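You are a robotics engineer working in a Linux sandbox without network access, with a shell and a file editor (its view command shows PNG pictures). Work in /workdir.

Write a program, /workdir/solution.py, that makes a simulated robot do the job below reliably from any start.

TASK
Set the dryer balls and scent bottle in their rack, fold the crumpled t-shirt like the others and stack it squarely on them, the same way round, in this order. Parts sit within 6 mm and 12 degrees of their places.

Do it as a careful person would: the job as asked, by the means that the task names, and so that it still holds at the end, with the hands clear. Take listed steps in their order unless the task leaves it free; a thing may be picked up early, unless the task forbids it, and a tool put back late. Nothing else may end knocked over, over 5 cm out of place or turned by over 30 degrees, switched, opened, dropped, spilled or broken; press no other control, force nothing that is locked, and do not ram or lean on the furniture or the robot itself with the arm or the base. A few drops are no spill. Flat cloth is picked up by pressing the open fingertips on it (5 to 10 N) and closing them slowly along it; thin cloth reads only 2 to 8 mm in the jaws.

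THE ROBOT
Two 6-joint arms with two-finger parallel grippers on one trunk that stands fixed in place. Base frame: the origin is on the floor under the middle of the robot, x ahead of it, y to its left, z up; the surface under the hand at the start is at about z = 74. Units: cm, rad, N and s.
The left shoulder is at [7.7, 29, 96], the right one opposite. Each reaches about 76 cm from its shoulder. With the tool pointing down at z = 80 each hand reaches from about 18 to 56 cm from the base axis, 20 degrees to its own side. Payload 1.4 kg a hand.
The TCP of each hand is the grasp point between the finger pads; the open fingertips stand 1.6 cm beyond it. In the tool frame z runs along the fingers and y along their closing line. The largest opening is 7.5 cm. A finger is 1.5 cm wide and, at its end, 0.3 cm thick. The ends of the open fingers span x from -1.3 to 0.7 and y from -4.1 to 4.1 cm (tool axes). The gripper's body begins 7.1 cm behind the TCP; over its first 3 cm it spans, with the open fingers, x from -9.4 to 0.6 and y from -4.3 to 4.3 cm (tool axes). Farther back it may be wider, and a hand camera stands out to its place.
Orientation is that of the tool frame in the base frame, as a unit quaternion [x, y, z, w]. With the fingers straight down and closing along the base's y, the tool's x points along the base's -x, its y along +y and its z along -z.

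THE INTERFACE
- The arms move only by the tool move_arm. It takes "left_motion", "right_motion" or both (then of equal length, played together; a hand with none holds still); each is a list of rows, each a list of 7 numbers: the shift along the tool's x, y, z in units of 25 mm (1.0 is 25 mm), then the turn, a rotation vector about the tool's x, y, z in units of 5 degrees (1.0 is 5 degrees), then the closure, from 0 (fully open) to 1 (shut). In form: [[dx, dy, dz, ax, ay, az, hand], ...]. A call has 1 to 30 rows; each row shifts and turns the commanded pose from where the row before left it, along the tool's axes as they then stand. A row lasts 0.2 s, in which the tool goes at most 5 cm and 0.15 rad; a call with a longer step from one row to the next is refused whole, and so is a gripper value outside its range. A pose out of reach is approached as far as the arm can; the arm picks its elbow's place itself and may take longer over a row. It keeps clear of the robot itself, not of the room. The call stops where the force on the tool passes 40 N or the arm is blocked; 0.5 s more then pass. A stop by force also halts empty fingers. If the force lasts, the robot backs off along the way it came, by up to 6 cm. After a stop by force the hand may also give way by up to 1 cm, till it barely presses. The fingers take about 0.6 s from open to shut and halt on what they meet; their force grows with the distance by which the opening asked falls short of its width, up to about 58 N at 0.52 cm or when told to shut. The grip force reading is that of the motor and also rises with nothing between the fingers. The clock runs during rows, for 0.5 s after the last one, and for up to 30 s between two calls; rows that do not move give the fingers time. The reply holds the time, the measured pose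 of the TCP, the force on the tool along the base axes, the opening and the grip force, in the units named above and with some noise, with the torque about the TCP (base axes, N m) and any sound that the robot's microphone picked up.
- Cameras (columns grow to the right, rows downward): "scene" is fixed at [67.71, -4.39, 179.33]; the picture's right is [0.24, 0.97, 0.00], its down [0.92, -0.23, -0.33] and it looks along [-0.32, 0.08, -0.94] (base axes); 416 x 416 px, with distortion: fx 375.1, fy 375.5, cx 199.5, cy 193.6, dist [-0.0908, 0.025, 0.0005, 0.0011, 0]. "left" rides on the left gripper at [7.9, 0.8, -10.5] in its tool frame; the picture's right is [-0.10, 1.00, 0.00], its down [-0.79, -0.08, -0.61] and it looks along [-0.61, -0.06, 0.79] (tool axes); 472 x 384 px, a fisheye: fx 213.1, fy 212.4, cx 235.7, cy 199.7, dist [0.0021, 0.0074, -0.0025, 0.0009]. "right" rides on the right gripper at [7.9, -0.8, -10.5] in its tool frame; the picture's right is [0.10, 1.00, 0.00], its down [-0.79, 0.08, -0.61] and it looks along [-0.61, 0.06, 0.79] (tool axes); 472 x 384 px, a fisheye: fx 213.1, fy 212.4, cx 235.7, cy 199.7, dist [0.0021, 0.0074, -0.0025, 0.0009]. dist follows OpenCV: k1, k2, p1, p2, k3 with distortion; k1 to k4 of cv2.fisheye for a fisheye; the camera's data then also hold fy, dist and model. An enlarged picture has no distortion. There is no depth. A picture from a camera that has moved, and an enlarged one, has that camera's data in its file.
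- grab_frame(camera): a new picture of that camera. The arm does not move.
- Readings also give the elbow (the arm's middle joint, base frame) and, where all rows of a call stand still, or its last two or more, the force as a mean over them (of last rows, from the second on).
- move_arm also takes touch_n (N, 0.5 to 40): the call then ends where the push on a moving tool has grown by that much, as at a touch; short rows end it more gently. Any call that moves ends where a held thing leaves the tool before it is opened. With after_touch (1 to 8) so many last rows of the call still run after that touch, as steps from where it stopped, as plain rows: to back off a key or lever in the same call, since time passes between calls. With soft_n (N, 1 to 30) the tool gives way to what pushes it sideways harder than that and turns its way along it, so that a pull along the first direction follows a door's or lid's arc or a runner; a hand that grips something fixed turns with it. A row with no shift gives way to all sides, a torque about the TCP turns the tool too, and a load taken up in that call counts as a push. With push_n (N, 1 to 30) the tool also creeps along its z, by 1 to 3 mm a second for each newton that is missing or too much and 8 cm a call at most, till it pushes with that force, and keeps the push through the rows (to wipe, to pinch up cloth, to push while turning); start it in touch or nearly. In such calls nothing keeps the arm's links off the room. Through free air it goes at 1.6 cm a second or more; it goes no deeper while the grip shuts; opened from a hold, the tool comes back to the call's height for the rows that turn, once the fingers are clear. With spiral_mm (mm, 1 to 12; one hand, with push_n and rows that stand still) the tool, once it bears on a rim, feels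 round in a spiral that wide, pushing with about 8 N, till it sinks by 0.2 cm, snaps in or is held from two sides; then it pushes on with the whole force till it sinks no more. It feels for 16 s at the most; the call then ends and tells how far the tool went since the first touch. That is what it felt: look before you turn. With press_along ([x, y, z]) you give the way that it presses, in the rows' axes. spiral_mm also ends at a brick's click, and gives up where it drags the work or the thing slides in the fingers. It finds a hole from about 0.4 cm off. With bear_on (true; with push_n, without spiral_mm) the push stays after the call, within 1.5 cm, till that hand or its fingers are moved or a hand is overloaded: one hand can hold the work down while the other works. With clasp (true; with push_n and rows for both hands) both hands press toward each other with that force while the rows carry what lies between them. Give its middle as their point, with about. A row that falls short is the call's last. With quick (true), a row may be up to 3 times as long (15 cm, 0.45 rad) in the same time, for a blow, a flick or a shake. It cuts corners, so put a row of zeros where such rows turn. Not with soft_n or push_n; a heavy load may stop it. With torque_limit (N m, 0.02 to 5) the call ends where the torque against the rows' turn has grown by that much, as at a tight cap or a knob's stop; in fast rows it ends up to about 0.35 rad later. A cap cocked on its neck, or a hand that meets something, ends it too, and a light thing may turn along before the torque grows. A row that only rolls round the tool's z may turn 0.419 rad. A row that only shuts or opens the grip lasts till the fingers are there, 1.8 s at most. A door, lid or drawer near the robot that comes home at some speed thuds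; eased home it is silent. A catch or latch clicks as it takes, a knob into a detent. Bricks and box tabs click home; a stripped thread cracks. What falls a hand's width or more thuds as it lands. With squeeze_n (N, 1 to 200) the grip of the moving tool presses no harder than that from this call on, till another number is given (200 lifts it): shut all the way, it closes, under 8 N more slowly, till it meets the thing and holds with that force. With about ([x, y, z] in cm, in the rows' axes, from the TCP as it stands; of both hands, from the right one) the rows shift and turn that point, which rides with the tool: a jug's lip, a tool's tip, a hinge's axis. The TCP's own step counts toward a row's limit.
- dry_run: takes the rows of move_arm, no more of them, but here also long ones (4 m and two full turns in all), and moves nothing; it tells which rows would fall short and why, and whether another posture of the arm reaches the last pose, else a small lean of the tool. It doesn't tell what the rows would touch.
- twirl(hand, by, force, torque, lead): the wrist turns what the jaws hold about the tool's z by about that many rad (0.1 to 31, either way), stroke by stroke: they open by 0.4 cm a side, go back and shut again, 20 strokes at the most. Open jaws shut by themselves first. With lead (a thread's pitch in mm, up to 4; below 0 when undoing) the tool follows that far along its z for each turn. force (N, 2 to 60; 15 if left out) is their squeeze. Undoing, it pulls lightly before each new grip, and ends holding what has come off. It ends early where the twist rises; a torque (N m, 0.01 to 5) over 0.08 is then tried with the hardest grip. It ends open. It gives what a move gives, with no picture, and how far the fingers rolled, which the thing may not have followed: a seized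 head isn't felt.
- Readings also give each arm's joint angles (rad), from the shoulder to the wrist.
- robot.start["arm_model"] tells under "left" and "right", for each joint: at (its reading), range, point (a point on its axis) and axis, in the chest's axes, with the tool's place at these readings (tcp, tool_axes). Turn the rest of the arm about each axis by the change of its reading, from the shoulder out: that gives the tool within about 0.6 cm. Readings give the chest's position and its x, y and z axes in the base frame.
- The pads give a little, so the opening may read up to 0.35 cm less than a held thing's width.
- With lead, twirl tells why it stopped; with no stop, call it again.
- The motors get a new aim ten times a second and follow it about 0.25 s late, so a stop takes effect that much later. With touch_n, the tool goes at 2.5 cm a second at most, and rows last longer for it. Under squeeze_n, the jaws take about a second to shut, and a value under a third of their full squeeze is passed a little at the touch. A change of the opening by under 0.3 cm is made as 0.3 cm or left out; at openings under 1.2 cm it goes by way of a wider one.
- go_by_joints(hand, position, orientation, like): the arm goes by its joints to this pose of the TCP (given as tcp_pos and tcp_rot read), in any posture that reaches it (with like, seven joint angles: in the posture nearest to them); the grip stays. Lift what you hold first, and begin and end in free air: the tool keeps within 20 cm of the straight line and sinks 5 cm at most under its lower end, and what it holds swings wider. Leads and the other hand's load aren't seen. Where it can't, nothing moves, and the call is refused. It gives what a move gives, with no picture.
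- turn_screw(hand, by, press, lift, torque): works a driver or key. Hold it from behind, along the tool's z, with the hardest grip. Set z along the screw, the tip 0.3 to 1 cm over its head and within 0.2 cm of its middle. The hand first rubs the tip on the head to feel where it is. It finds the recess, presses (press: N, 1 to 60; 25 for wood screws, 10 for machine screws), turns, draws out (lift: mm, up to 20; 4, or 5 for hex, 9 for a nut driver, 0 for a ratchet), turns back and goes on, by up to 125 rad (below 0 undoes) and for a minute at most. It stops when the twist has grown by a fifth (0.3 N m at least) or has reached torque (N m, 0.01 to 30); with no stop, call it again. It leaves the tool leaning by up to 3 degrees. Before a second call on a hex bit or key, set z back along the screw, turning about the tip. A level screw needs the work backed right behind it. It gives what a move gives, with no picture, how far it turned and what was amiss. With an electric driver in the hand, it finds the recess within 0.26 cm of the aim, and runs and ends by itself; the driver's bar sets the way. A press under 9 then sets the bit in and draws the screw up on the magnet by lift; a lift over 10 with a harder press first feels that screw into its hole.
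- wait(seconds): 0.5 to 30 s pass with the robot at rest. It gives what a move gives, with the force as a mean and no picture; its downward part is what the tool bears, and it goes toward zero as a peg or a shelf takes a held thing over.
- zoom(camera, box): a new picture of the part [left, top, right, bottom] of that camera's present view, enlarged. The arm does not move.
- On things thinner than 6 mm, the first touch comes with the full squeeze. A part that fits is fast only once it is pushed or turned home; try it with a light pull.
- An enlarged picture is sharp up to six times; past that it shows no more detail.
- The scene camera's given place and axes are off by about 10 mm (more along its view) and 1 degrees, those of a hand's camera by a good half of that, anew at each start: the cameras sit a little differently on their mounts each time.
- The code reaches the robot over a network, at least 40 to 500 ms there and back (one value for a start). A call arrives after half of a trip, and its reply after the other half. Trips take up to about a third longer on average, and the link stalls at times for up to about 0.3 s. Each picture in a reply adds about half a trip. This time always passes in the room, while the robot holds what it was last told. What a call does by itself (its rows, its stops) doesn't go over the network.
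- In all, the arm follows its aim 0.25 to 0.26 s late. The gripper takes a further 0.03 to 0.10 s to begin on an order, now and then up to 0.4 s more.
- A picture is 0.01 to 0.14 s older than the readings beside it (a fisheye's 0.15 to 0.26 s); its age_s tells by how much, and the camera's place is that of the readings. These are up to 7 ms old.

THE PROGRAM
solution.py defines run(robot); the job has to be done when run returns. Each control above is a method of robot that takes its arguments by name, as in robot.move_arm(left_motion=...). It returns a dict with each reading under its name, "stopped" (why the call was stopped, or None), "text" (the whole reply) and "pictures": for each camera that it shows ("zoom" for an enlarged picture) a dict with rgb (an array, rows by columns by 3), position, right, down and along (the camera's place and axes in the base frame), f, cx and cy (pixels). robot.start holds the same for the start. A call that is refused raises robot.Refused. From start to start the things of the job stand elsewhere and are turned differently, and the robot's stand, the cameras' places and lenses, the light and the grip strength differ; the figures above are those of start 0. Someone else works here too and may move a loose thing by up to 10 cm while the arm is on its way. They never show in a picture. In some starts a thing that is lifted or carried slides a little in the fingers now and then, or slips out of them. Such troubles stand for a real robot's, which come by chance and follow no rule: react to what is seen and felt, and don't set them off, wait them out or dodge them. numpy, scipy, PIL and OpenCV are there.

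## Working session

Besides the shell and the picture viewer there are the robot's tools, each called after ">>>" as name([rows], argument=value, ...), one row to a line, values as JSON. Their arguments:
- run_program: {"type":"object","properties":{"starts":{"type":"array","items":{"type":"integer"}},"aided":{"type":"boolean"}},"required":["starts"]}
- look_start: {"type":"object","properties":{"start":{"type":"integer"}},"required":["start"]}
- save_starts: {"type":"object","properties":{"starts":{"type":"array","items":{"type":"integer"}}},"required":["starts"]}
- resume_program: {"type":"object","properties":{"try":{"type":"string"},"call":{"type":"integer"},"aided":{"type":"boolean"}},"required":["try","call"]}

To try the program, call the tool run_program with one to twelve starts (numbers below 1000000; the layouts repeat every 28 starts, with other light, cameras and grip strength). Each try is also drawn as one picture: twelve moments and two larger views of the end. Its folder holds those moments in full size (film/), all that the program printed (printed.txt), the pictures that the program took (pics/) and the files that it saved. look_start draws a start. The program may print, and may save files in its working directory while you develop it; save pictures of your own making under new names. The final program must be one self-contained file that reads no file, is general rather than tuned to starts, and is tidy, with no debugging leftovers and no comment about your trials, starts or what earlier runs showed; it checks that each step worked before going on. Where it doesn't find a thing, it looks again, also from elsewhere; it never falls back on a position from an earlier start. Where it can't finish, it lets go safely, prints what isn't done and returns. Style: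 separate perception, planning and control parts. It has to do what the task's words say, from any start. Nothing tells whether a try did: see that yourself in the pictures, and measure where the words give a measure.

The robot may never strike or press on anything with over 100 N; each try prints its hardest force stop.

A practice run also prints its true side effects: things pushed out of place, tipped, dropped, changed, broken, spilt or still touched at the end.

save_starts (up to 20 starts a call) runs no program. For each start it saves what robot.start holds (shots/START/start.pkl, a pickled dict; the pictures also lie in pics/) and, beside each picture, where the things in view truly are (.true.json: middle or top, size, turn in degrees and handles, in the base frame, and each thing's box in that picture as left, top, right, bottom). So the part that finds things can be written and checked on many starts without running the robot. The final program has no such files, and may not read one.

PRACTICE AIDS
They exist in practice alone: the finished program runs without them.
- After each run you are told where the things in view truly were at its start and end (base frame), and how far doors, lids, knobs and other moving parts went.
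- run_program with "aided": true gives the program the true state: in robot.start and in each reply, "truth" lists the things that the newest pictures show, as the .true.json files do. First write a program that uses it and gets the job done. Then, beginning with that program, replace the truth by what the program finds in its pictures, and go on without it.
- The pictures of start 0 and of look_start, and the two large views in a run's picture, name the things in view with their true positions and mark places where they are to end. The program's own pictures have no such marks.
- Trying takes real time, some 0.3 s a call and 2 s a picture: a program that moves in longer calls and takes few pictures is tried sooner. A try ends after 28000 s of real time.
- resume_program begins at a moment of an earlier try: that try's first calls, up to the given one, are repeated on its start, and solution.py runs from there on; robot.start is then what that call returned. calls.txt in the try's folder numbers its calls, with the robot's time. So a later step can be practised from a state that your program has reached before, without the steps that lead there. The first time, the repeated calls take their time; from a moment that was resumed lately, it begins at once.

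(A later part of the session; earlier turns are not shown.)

```bash
cd /workdir; cat src/a_head.py src/f_control.py src/d_plan.py
```

```text
"""Rack the dryer balls and the scent bottle, fold the t-shirt and stack it on the pile.

The file has five parts: geometry, perception, planning, control and the job itself.
Lengths are in cm and angles in degrees, in the robot's base frame, unless a name says otherwise.
"""
import contextlib
import itertools
import math
import re
import time
from collections import namedtuple

import cv2
import numpy as np
from scipy import ndimage
from scipy.optimize import least_squares
from scipy.spatial.transform import Rotation

SIDE = {"left": 1.0, "right": -1.0}
OTHER = {"left": "right", "right": "left"}
TABLE_Z = 74.0
UP = np.array([0.0, 0.0, 1.0])

BALL_RADIUS = 2.6
BALL_Z = TABLE_Z + BALL_RADIUS
SEATED_BALL_Z = TABLE_Z + 3.5
BOTTLE_RADIUS, BOTTLE_HEIGHT = 1.2, 6.4
CAP_RADIUS, CAP_FOOT = 0.9, 4.7

RACK_SIZE = (13.2, 24.4)
RACK_Z = TABLE_Z + 1.8
SEATS = np.array([(u, v) for v in (-8.8, -2.1, 4.6) for u in (-3.4, 3.4)])
SEAT_RADIUS = 2.0
SOCKET = np.array([0.0, 10.2])
SOCKET_RADIUS, SOCKET_DEPTH = 1.35, 1.3

PILE_SIZE = (22.9, 18.9)
PILE_Z = TABLE_Z + 4.2


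class Trouble(Exception):
    """A step did not work out."""


class Spoiled(Exception):
    """The shirt does not lie as it should, and has to be spread out anew."""


# ----------------------------------------------------------------------------------------------
# Geometry
# ----------------------------------------------------------------------------------------------

def unit(angle):
    return np.array([math.cos(math.radians(angle)), math.sin(math.radians(angle))])


def angle_of(vector):
    return math.degrees(math.atan2(vector[1], vector[0]))


def wrap(angle, period=360.0):
    return (angle + period / 2) % period - period / 2


def length(vector):
    return np.linalg.norm(vector, axis=-1)


def first(items):
    return items[0]


def last(items):
    return items[-1]


def at(xy, z):
    """Points of the plane, raised to the height z."""
    xy = np.asarray(xy, float)[..., :2]
    return np.concatenate([xy, np.broadcast_to(z, xy.shape[:-1])[..., None]], axis=-1)


class Frame:
    """A place and a heading on the table."""

    def __init__(self, origin, heading):
        self.origin, self.heading = np.array(origin[:2], float), float(heading)
        self.axes = np.array([unit(heading), unit(heading + 90)])

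    def world(self, local):
        return self.origin + np.asarray(local, float) @ self.axes

    def local(self, world):
        return (np.asarray(world, float)[..., :2] - self.origin) @ self.axes.T

    def distance(self, world, size):
        """Signed distance of points from the rectangle of this size round the origin."""
        beyond = np.abs(self.local(world)) - np.array(size) / 2
        return length(np.maximum(beyond, 0)) + np.minimum(beyond.max(axis=-1), 0)


def turn_about(vector):
    """The rotation matrix of a rotation vector in rad."""
    return cv2.Rodrigues(np.asarray(vector, float))[0]


def attitude(yaw, lean=(0.0, 0.0)):
    """A hand pointing down, closing along yaw + 90, its fingers leaning toward the vector lean."""
    c, s = unit(yaw)
    upright = np.array([[-c, -s, 0.0], [-s, c, 0.0], [0.0, 0.0, -1.0]])
    return turn_about(np.radians([lean[1], -lean[0], 0.0])) @ upright


def yaw_and_lean(rot):
    """The inverse of attitude."""
    fingers = rot[:, 2]
    lean = unit(angle_of(fingers)) * math.degrees(math.acos(min(1.0, max(-1.0, -fingers[2]))))
    upright = turn_about(np.radians([-lean[1], lean[0], 0.0])) @ rot
    return angle_of(-upright[:, 0]), lean


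Pose = namedtuple("Pose", "pos rot")

JOINT_LOW = (-2.583, -1.536, 0.5, -1.536, 0.035, -2.059)
JOINT_HIGH = (3.019, 2.059, 3.054, 1.536, 3.107, 2.059)
UPPER_ARM, FOREARM, WRIST_LINK, ELBOW_BEND = 26.4, 25.225, 7.4, 0.2402
WRIST = np.array([-4.4, 0.0, -16.63])
FINGERTIP = np.array([-0.3, 0.0, 1.6])


def arm_base(hand):
    return np.array([6.0, 30.0 * SIDE[hand]])


def bearing(hand, point):
    return angle_of(np.asarray(point)[:2] - arm_base(hand))


def stretch(hand, point):
    """How far a point lies from the arm's upright axis."""
    return length(np.asarray(point)[..., :2] - arm_base(hand))


def joints(hand, pose):
    """The joint angles (rad) that give this pose, or None if it is too far."""
    side = SIDE[hand]
    wx, wy, wz = (pose.pos + pose.rot @ WRIST - (6.0, 30.0 * side, 96.0)).tolist()
    swing = math.atan2(wy, wx)
    c, s = math.cos(swing), math.sin(swing)
    (xx, yx, zx), (xy, yy, zy), (_, _, zz) = pose.rot.tolist()
    pitch = math.atan2(zx * c + zy * s, zz) % (2 * math.pi)
    out = math.hypot(wx, wy) - 2.0 - WRIST_LINK * math.sin(pitch)
    up = wz - WRIST_LINK * math.cos(pitch)
    cosine = (out ** 2 + up ** 2 - UPPER_ARM ** 2 - FOREARM ** 2) / (2 * UPPER_ARM * FOREARM)
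    if abs(cosine) >= 1:
        return None
    bend = math.acos(cosine)
    shoulder = math.atan2(out, up) - math.atan2(FOREARM * math.sin(bend), UPPER_ARM + FOREARM * cosine)
    elbow = bend + ELBOW_BEND
    sway = math.asin(max(-1.0, min(1.0, zy * c - zx * s)))
    roll = math.atan2(xy * c - xx * s, yy * c - yx * s)
    return -side * swing, shoulder, elbow, pitch - shoulder - elbow, math.pi / 2 + side * sway, -side * roll


def body_gap(pose):
    """The free space between a hand and the robot's stand, trunk and shoulders."""
    centres, radii = hand_balls(pose)
    x, y, z = centres.T
    stand = np.maximum(x - 18.3, np.maximum(z - 86.3, np.abs(y) - 44.0)) + STAND_ALLOWANCES
    trunk = np.maximum(x - np.interp(z, (94.0, 99.0), (10.0, 14.5)), np.abs(y) - 20.0)
    shoulder = np.hypot(x - 7.7, np.abs(y) - 30.0) - 6.0 + np.maximum(z - 99.0, 0.0)
    return (np.minimum(np.minimum(stand, trunk), shoulder) - radii).min()


def reachable(hand, pose, margin=0.06):
    """Whether the arm can take this pose, clear of its joints' ends and of the robot's body."""
    angles = joints(hand, pose)
    if angles is None or not all(lo + margin < q < hi - margin for lo, q, hi in zip(JOINT_LOW, angles, JOINT_HIGH)):
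        return False
    return pose.pos[0] > 38.0 or body_gap(pose) > 25.0 * margin


HAND_BALLS = np.array([  # x, y, z in the tool frame and radius of the balls that fill a hand
    (-1.5, 0.0, -3.5, 2.0), (-1.5, -3.0, -8.5, 2.2), (-1.5, 3.0, -8.5, 2.2), (-7.2, -2.2, -8.8, 2.2),
    (-7.2, 2.2, -8.8, 2.2), (-4.4, 0.0, -11.0, 4.6), (-4.4, 0.0, -16.6, 5.0), (8.2, 0.0, -10.8, 2.0),
    (3.5, 0.0, -13.5, 1.2)])
STAND_ALLOWANCES = np.array([1.4, 0.0, 0.0, 0.0, 0.0, 0.0, 0.0, 1.2, 0.0])  # the fingers and the camera may pass closer
HAND_CORNERS = np.array([  # the same for the parts of a hand that stand out most
    (2.2, -3.8, 0.6, 1.4), (2.2, 3.8, 0.6, 1.4), (-7.7, -2.1, -3.8, 0.7), (-7.7, 2.1, -3.8, 0.7), (0.9, -6.4, -6.0, 0.5), (0.9, 6.4, -6.0, 0.5),
    (-8.6, -5.4, -6.5, 1.2), (-8.6, 5.4, -6.5, 1.2), (-4.7, 0.0, -8.0, 2.0), (3.4, 0.0, -12.4, 0.7), (9.7, 0.0, -12.5, 0.5), (7.6, 0.0, -14.0, 0.3)])
ARM_RADII = np.array([3.65, 3.45, 5.0, 5.0, 4.5, 4.5, 4.5, 5.0])


def hand_balls(pose, balls=HAND_BALLS):
    return pose.pos + balls[:, :3] @ pose.rot.T, balls[:, 3]


def arm_balls(hand, pose, balls=HAND_BALLS):
    """Centres and radii of balls that cover the hand, the wrist and the forearm."""
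    centres, radii = hand_balls(pose, balls)
    swing, shoulder, elbow, wrist = (joints(hand, pose) or (-SIDE[hand] * math.radians(bearing(hand, pose.pos)), 1.4, 0.3, 0.0))[:4]
    out, pitch = at(unit(math.degrees(-SIDE[hand] * swing)), 0.0), shoulder + elbow + wrist
    joint = at(arm_base(hand), 96.0) + 2.0 * out + UPPER_ARM * (math.sin(shoulder) * out + math.cos(shoulder) * UP)
    middle, down = pose.pos + pose.rot @ WRIST, math.sin(pitch) * out + math.cos(pitch) * UP
    motor = middle - 6.5 * (math.cos(pitch) * out - math.sin(pitch) * UP)
    forearm = joint + np.outer((0.93, 0.7, 0.47, 0.23, 0.0), middle - WRIST_LINK * down - joint)
    return np.vstack([centres, motor, middle, middle - 6.3 * down, forearm]), np.append(radii, ARM_RADII)


def arm_gap(left, right):
    """The free space between the two arms at these poses."""
    (a, ra), (b, rb) = arm_balls("left", left, HAND_CORNERS), arm_balls("right", right, HAND_CORNERS)
    return (length(a[:, None] - b) - ra[:, None] - rb).min()


def drawn_together(left, right, by):
    """The two poses, each moved by so much along the line between the arms' nearest parts."""
    (a, ra), (b, rb) = arm_balls("left", left, HAND_CORNERS), arm_balls("right", right, HAND_CORNERS)
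    i, j = np.unravel_index((length(a[:, None] - b) - ra[:, None] - rb).argmin(), (len(a), len(b)))
    way = by * (b[j] - a[i]) / length(b[j] - a[i])
    return Pose(left.pos + way, left.rot), Pose(right.pos - way, right.rot)
# ----------------------------------------------------------------------------------------------
# Control
# ----------------------------------------------------------------------------------------------

FULL_OPENING = 7.5


class Arms:
    """Moves the hands. The rows of move_arm are relative, so it keeps track of the commanded poses."""

    def __init__(self, robot):
        self.robot, self.reading = robot, robot.start
        self.aim = {hand: self.pose(hand) for hand in SIDE}
        self.closure = {hand: 0.0 for hand in SIDE}
        self.unsure = set(SIDE)

    def pose(self, hand):
        return Pose(np.array(self.reading[hand + "_tcp_pos"]), Rotation.from_quat(self.reading[hand + "_tcp_rot"]).as_matrix())

    def opening(self, hand):
        return self.reading[hand + "_opening"]

    def load(self, hand):
        """The upward push on the hand, in N."""
        return self.reading[hand + "_ft_force"][2]

    def lag(self, hand):
        """How far the hand stays above its commanded height."""
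        return self.pose(hand).pos[2] - self.aim[hand].pos[2]

    def _motions(self, rows):
        return {hand + "_motion": [[*map(float, row), self.closure[hand]] for row in rows[hand]] for hand in rows}

    def keep_apart(self, paths, margin):
        """Whether the robot lets the two hands follow these paths together, even if each strays by margin toward the other."""
        steps = [dict(self.aim)]
        for leg in passage(self.aim, {hand: path[0] for hand, path in paths.items()}):
            steps += [{**steps[-1], **dict(zip(leg, row))} for row in list(zip(*leg.values()))[2:-1]]
        steps += [dict(zip(SIDE, drawn_together(left, right, margin))) for left, right in zip(paths["left"], paths["right"])]
        reply = self.robot.dry_run(**self._motions({hand: rows_between([step[hand] for step in steps])[:30] for hand in SIDE}))
        if "other arm" in reply["text"]: log('   dry', '%.1f' % min(map(arm_gap, *paths.values())), reply["text"][:100])  #D
        return "other arm" not in reply["text"]

    def _send(self, rows, **options):
        self.reading = self.robot.move_arm(**self._motions(rows), **options)
        if self.reading["stopped"]:
            log('   !! STOP', self.reading["stopped"], {h: self.pose(h).pos for h in rows})  #D
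            self.aim.update({hand: self.pose(hand) for hand in rows})
            self.unsure.update(rows)

    def _short_row(self):
        """The number of the row that fell short of its pose in the last call, or None."""
        notes = [value for name, value in self.reading.items() if "out of reach" in name]
        if notes: log('   !! SHORT', {k: v for k, v in self.reading.items() if "out of reach" in k}, {h: self.pose(h).pos for h in SIDE})  #D
        return min((int(number) for note in notes for number in re.findall(r"\d+", note)[:1]), default=None)

    def move(self, paths, step=4.5):
        """Leads the hands along their paths, in step with each other. A stiff joint may block an arm; it then starts anew."""
        tracks, hitches = weave(self.aim, paths, step), 0
        while min(map(len, tracks.values())) > 1:
            parts = {hand: track[:31] for hand, track in tracks.items()}
            self._send({hand: rows_between(part) for hand, part in parts.items()})
            stop = self.reading["stopped"]
            if stop and ("blocked" not in stop or hitches == 2):
                raise Trouble("the arm was " + stop.split(";")[0])
            if stop:
                if all(length(self.aim[hand].pos - paths[hand][-1].pos) < 1.5 for hand in paths):
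                    return
                row, hitches = int(re.findall(r"\d+", stop)[0]), hitches + 1
                tracks = weave(self.aim, {hand: track[row:] for hand, track in tracks.items()}, step)
                continue
            short = self._short_row()
            self.aim.update({hand: part[min(short or 30, len(part) - 1)] for hand, part in parts.items()})
            if short:
                self.unsure.update(parts)
                raise Trouble("the arm fell short of a pose")
            tracks = {hand: track[30:] for hand, track in tracks.items()}

    def shift(self, shifts, step=3.0):
        self.move({hand: [shifted(self.aim[hand], shift)] for hand, shift in shifts.items()}, step)

    def travel(self, goals, height=SAFE_Z):
        for paths in passage(self.aim, goals, height):
            self.move(paths)

    def settle(self, places, tolerance=0.3, tries=3, axes=(1, 1, 1)):
        """Moves the command on till the soft arms have truly brought their TCPs to the places."""
        for _ in range(tries):
            errors = {hand: (place - self.pose(hand).pos) * axes for hand, place in places.items()}
            errors = {hand: error for hand, error in errors.items() if length(error) > tolerance}
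            if errors:
                self.shift({hand: error * min(1.0, 4.0 / length(error)) for hand, error in errors.items()})

    def press(self, hands, height):
        """Lowers the hands, which have just come down to about this height over the table, till they bear on it.

        A far arm is softer, so it takes longer steps, and its hand would slide outward."""
        stretches = {hand: stretch(hand, self.aim[hand].pos) for hand in hands}
        inward = {hand: np.interp(far, (45.0, 66.0), (0.0, -0.8)) * unit(bearing(hand, self.aim[hand].pos))
                  for hand, far in stretches.items()}
        self.shift({hand: at(shift, -height - 0.3) for hand, shift in inward.items()}, 0.6)
        steps = {hand: np.interp(far, (40.0, 54.0), (0.7, 1.1)) for hand, far in stretches.items()}
        for n in range(5):
            before = {hand: self.pose(hand).pos[2] for hand in steps}
            self.shift({hand: -step * UP for hand, step in steps.items()}, 1.2)
            steps = {hand: step for hand, step in steps.items()
                     if before[hand] - self.pose(hand).pos[2] > 0.4 * step or self.lag(hand) < 1.4 * step}
            if not steps:
                break
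        log('   press', n, {h: 'lag %.1f F %.0f' % (self.lag(h), self.load(h)) for h in hands})  #D

    def plan_opening(self, hands, opening):
        """Has the fingers go to this opening with the next move."""
        self.closure.update({hand: round(1 - opening / FULL_OPENING, 3) for hand in hands})

    def set_opening(self, hands, opening, **options):
        self.plan_opening(hands, opening)
        self._send({hand: np.zeros((1, 6)) for hand in hands}, **options)

    def shut(self, hands, force):
        self.set_opening(hands, 0.0, squeeze_n=force)

    def let_go_gently(self):
        """Lowers whatever a hand holds till it touches something, and opens."""
        for hand in SIDE:
            if self.closure[hand] == 1:
                for _ in range(4):
                    track = [raised(self.aim[hand], -1.2 * row) for row in range(11)]
                    self.aim[hand] = track[-1]
                    self._send({hand: rows_between(track)}, touch_n=15.0)
                    if self.reading["stopped"] or self._short_row():
                        break
                self.set_opening([hand], self.opening(hand) + 2.0)

    def park(self, hands=tuple(SIDE)):
        """Takes the hands out of the way and out of the scene camera's view: together, or else one after the other."""
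        for group in (hands, *([hand] for hand in hands)):
            away = {hand: park_pose(hand) for hand in group if length(self.aim[hand].pos - park_pose(hand).pos) > 0.5}
            try:
                if away:
                    self.travel(away)
            except Trouble as trouble:
                print(f"Clearing the table: {trouble}.")
        for hand in self.unsure & set(hands):
            pose = park_pose(hand)
            try:
                self.reading = self.robot.go_by_joints(hand=hand, position=pose.pos.tolist(),
                                                       orientation=Rotation.from_matrix(pose.rot).as_quat().tolist(),
                                                       like=list(self.reading[hand + "_joint angles"]))
            except self.robot.Refused as refusal:
                print(f"Clearing the table: {refusal}.")
            else:
                self.aim[hand] = pose
                self.unsure.discard(hand)


# ----------------------------------------------------------------------------------------------
# Planning
# ----------------------------------------------------------------------------------------------

SAFE_Z = 87.5
EXTRA_LEANS = sorted(range(-56, 104, 2), key=abs)
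MOST_TILT = 50
TILTS = sorted(range(-40, MOST_TILT, 4), key=abs)
BALL_HOLD = np.array([-0.3, 0.0, 0.3])
BOTTLE_HOLD, BOTTLE_WAIST, BOTTLE_SLANTS = np.array([-0.3, 0.0, 0.0]), 4.0, (14, 8)
FALLEN_HOLD, FALLEN_WAIST = np.array([-0.3, 0.0, 0.8]), 2.6
FINGER_POINTS = np.array([(-1.1, 1.4), (0.5, 1.4), (0.4, -0.5), (-2.6, -0.5), (0.4, -2.5), (-2.0, -2.5), (-4.5, -2.5),
                          (0.4, -5.0), (-3.2, -5.0), (-7.0, -5.0)])

Grip = namedtuple("Grip", "score pose tilt")


def shifted(pose, shift):
    return Pose(pose.pos + shift, pose.rot)


def raised(pose, height):
    return shifted(pose, (0.0, 0.0, height))


def solve(hand, point, hold, margin=0.06):
    """The pose that brings the tool's point hold to a place, with as little lean as the arm needs, or None."""
    heading = bearing(hand, point)
    for extra in EXTRA_LEANS:
        rot = attitude(heading, extra * unit(heading))
        pose = Pose(point - rot @ hold, rot)
        if reachable(hand, pose, margin):
            return pose
    return None


def easings(leans, turns, dodges):
    """Ways to make a pose easier, the mildest first: strain, more lean outward, less roll, and a step ahead."""
    return sorted((abs(lean) + 1.5 * turn + 12.0 * abs(dodge), lean, turn, dodge)
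                  for lean, turn, dodge in itertools.product(leans, turns, dodges))


def eased(hand, point, yaw, lean, hold, ways):
    """The strains and the poses that bring the tool's point hold to a place, eased in these ways."""
    heading = bearing(hand, point)
    out, rolled = unit(heading), math.copysign(1.0, wrap(yaw - heading))
    for strain, extra, turn, dodge in ways:
        rot = attitude(yaw - rolled * turn, lean + extra * out)
        yield strain, Pose(point + (dodge, 0.0, 0.0) - rot @ hold, rot)


FINE_EASINGS = easings(EXTRA_LEANS, range(0, 25, 3), (0.0, 1.0, 2.5, 4.5))


def blend(hand, start, end, shares, polar=False, margin=0.03):
    """Poses between two poses, turning the way that the wrist can; with polar, on an arc round the arm's axis."""
    (yaw, lean), (end_yaw, end_lean) = yaw_and_lean(start.rot), yaw_and_lean(end.rot)
    heading, end_heading = bearing(hand, start.pos), bearing(hand, end.pos)
    turn = wrap(end_heading - heading) + wrap(end_yaw - end_heading) - wrap(yaw - heading)
    poses = []
    for share in shares:
        point = start.pos + share * (end.pos - start.pos)
        if polar:
            out = (1 - share) * stretch(hand, start.pos) + share * stretch(hand, end.pos)
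            point[:2] = arm_base(hand) + out * unit(heading + share * wrap(end_heading - heading))
        ways = eased(hand, point, yaw + share * turn, lean + share * (end_lean - lean), np.zeros(3), FINE_EASINGS)
        poses.append(next((pose for _, pose in ways if reachable(hand, pose, margin)), None))
        if poses[-1] is None:
            raise Trouble(f"the {hand} arm cannot reach {np.round(point)}")
    return poses


def rows_between(poses):
    """The shifts and turns of move_arm that lead through the poses."""
    return np.array([np.append((b.pos - a.pos) @ a.rot / 2.5, Rotation.from_matrix(a.rot.T @ b.rot).as_rotvec(degrees=True) / 5)
                     for a, b in zip(poses, poses[1:])])


def weave(starts, paths, step, margin=0.03):
    """For each hand its pose at every row; the hands pass the poses of their paths together."""
    tracks = {hand: [starts[hand]] for hand in paths}
    for ends in zip(*paths.values()):
        count = 1
        while True:
            shares = np.arange(1, count + 1) / count
            legs = {hand: blend(hand, tracks[hand][-1], end, shares, margin=margin) for hand, end in zip(paths, ends)}
            rows = np.vstack([rows_between(tracks[hand][-1:] + leg) for hand, leg in legs.items()])
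            excess = max(length(rows[:, :3]).max() * 2.5 / step, length(rows[:, 3:]).max() * 5 / 8.2)
            if excess <= 1:
                break
            count = max(count + 1, int(count * min(excess, 2.0 if count > 1 else 60.0)))
            if count > 90 and margin > -0.02:
                return weave(starts, paths, step, margin - 0.03)
            if count > 90:
                raise Trouble("no smooth way for the arm")
        for hand, leg in legs.items():
            tracks[hand] += leg * bool(excess > 0.001)
    return tracks


def route(hand, start, end, height=SAFE_Z, aside=0.0):
    """A path that rises clear of the things on the table, swings round the arm's axis, so far to its own side, and comes down.

    Close to the robot's stand, the hand first draws away from it."""
    away = np.array([np.clip(23.0 - start.pos[0], 0.0, 4.0) * (start.pos[2] < SAFE_Z - 3.0), 0.0, 0.0])
    above_start, above_end = (raised(pose, max(0.0, height - pose.pos[2])) for pose in (shifted(start, away), end))
    ends = [shifted(pose, (0.0, aside * SIDE[hand], 0.0)) for pose in (above_start, above_end)]
    swing = blend(hand, *ends, (0.0, 0.25, 0.5, 0.75, 1.0)[int(not aside):], polar=True)
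    return [shifted(start, away + 0.2 * (above_start.pos - start.pos - away)), above_start] + swing + [above_end] * bool(aside) + [end]


def least_gap(starts, legs):
    """The least space between the arms while they go from these poses through the legs of paths."""
    poses, gaps = dict(starts), []
    for paths in legs:
        tracks = weave(poses, paths, 4.5)
        for row in zip(*tracks.values()):
            poses.update(zip(tracks, row))
            gaps.append(arm_gap(poses["left"], poses["right"]))
    return min(gaps)


def passage(starts, goals, height=SAFE_Z):
    """The legs of paths that take the hands to their goals clear of each other: together or in turn, straight or round the outside."""
    enough = min(4.0, *(arm_gap(poses["left"], poses["right"]) - 0.3 for poses in (starts, {**starts, **goals})))
    orders = [[tuple(goals)]] + [[(hand,) for hand in order] for order in itertools.permutations(goals) if len(goals) > 1]
    options = []
    for aside, order in itertools.product((0.0, 7.0), orders):
        try:
            legs = [{hand: route(hand, starts[hand], goals[hand], height, aside) for hand in hands} for hands in order]
            options.append((least_gap(starts, legs), legs))
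        except Trouble:
            if not options:
                raise
        if options[-1][0] > enough:
            break
    if len(options) > 1: log('   passage', [round(float(g), 1) for g, _ in options], 'enough %.1f' % enough)  #D
    return max(options, key=first)[1]


def park_pose(hand):
    return Pose(np.array([20.0, 57.0 * SIDE[hand], 96.0]), attitude(60.0 * SIDE[hand]))


def lookout(hand, point, distance=15.0):
    """A pose from which the hand's camera has a free view round a point."""
    for extra in range(0, 30, 3):
        pose = solve(hand, np.array(point), (3.0, 0.0, distance + extra), 0.1)
        if pose is not None and pose.pos[2] > SAFE_Z - 1:
            return pose
    out = unit(bearing(hand, point))
    return Pose(at(arm_base(hand) + 50 * out, 98.0), attitude(bearing(hand, point), 36 * out))


def posts(places, top, radius):
    """Upright obstacles with round tops, as rows of x, y, the height of the top's centre and the radius."""
    places = np.reshape(places, (-1, 2))
    return np.column_stack([places, np.full(len(places), top - radius), np.full(len(places), radius)])


def clearance(pose, opening, obstacles):
    """The least gap between the hand and the obstacles or, but for the fingers, the table."""
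    fingers = np.vstack([np.insert(FINGER_POINTS, 1, side * (opening / 2 + 0.25), axis=1) for side in (-1, 1)])
    body, body_radii = (values[1:] for values in hand_balls(pose))
    points = np.vstack([pose.pos + fingers @ pose.rot.T, body])
    radii = np.append(np.full(len(fingers), 0.3), body_radii + 0.5)
    gaps = np.hypot(length(points[:, None, :2] - obstacles[:, :2]), np.maximum(points[:, 2:] - obstacles[:, 2], 0))
    return min((gaps - radii[:, None] - obstacles[:, 3]).min(initial=9.0), (body[:, 2] - body_radii).min() - TABLE_Z)


def grip_poses(hand, point, hold, yaws, tilts, rise=7.0):
    """For each yaw, the pose with the first of these tilts about the closing line that the arm reaches with ease."""
    out = at(unit(bearing(hand, point)), 0.0)
    for yaw in yaws:
        for tilt in tilts:
            rot = attitude(yaw, tilt * unit(yaw))
            pose = Pose(point - rot @ hold, rot)
            if all(reachable(hand, shifted(pose, s)) for s in (out - (0, 0, 1), -out, (0, 0, rise))):
                yield pose, yaw, tilt
                break


def alike(pose, others):
    """How many of the other poses are much like this one."""
    return sum(length(pose.pos - other.pos) < 3.0 and np.trace(pose.rot.T @ other.rot) > 2.7 for other in others)


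def best_grip(hand, point, hold, opening, obstacles, tilts=TILTS, failed=()):
    """The grip at a point that keeps best clear of the obstacles and of failed poses, with little tilt and roll, or None."""
    heading, grips = bearing(hand, point), []
    for pose, yaw, tilt in grip_poses(hand, point, hold, heading + np.arange(-100, 101, 10), tilts):
        ease = -0.02 * abs(tilt) - 0.003 * abs(yaw - heading) - 0.6 * alike(pose, failed) - 0.2 * max(0.0, 4.5 - body_gap(pose))
        grips.append(Grip(min(clearance(pose, opening, obstacles), 1.6) + ease, pose, tilt))
    return max(grips, key=first, default=None)


def bottle_grips(hand, source, target, obstacles, failed, slants=(0,)):
    """The score and the grips that take the upright bottle from one foot point to another, or None.

    It arrives with one of the slants, rather the first, and the wrist should be able to set it upright there."""
    pairs = []
    for tilt in TILTS:
        take = best_grip(hand, source + BOTTLE_WAIST * UP, BOTTLE_HOLD, 6.0, obstacles, [tilt], failed)
        for slant in slants * bool(take):
            put = tilt + slant <= MOST_TILT and best_grip(hand, target + BOTTLE_WAIST * UP, BOTTLE_HOLD, 4.0, obstacles, [tilt + slant], failed)
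            if put:
                yaw = yaw_and_lean(put.pose.rot)[0]
                stiff = sum(not reachable(hand, Pose(put.pose.pos - UP, attitude(yaw, (tilt + more) * unit(yaw))), 0.03)
                            for more in range(0, slant, 4))
                pairs.append((min(take.score, put.score + 0.02 * slant) - 0.5 * stiff - 0.08 * (slants[0] - slant), take, put))
    return max(pairs, key=first, default=None)


def righting_grips(hand, body, axis, spot, obstacles, failed):
    """The score and the grips that take a fallen bottle by its body and stand it on a spot, or else lay it there crosswise, or None."""
    pairs, crosswise = [], bearing(hand, spot) + np.array([90.0, -90.0])
    for turn, tilt, upright in ((0, -40, 50), (180, 44, -46), *itertools.product((0, 180), (0, 24, -24, 40), [None])):
        if upright:
            put = best_grip(hand, at(spot, TABLE_Z + FALLEN_WAIST), FALLEN_HOLD, 4.0, obstacles, [upright])
        else:
            poses = grip_poses(hand, at(spot, TABLE_Z + 2.0), FALLEN_HOLD, crosswise, [tilt])
            put = next((Grip(min(clearance(pose, 5.0, obstacles), 1.0) - 2.0, pose, tilt) for pose, _, _ in poses), None)
        for pose, _, _ in grip_poses(hand, body, FALLEN_HOLD, [angle_of(axis) + turn], [tilt] * bool(put)):
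            score = min(clearance(pose, 5.0, obstacles), 1.0) + put.score - 0.6 * alike(pose, failed)
            pairs.append((score, Grip(score, pose, tilt), put))
    return max(pairs, key=first, default=None)


def relay_spots(table, obstacles):
    """Free places on the table that both hands reach, the best first."""
    spots = np.moveaxis(np.mgrid[max(table.near + 7, 30):56:2, -20:21:2], 0, -1).reshape(-1, 2)
    room = (length(spots[:, None] - obstacles[:, :2]) - obstacles[:, 3]).min(axis=1)
    cost = np.maximum(np.maximum(stretch("left", spots), stretch("right", spots)), 44) - 4 * np.minimum(room, 8)
    return spots[np.argsort(cost)][:40]
```

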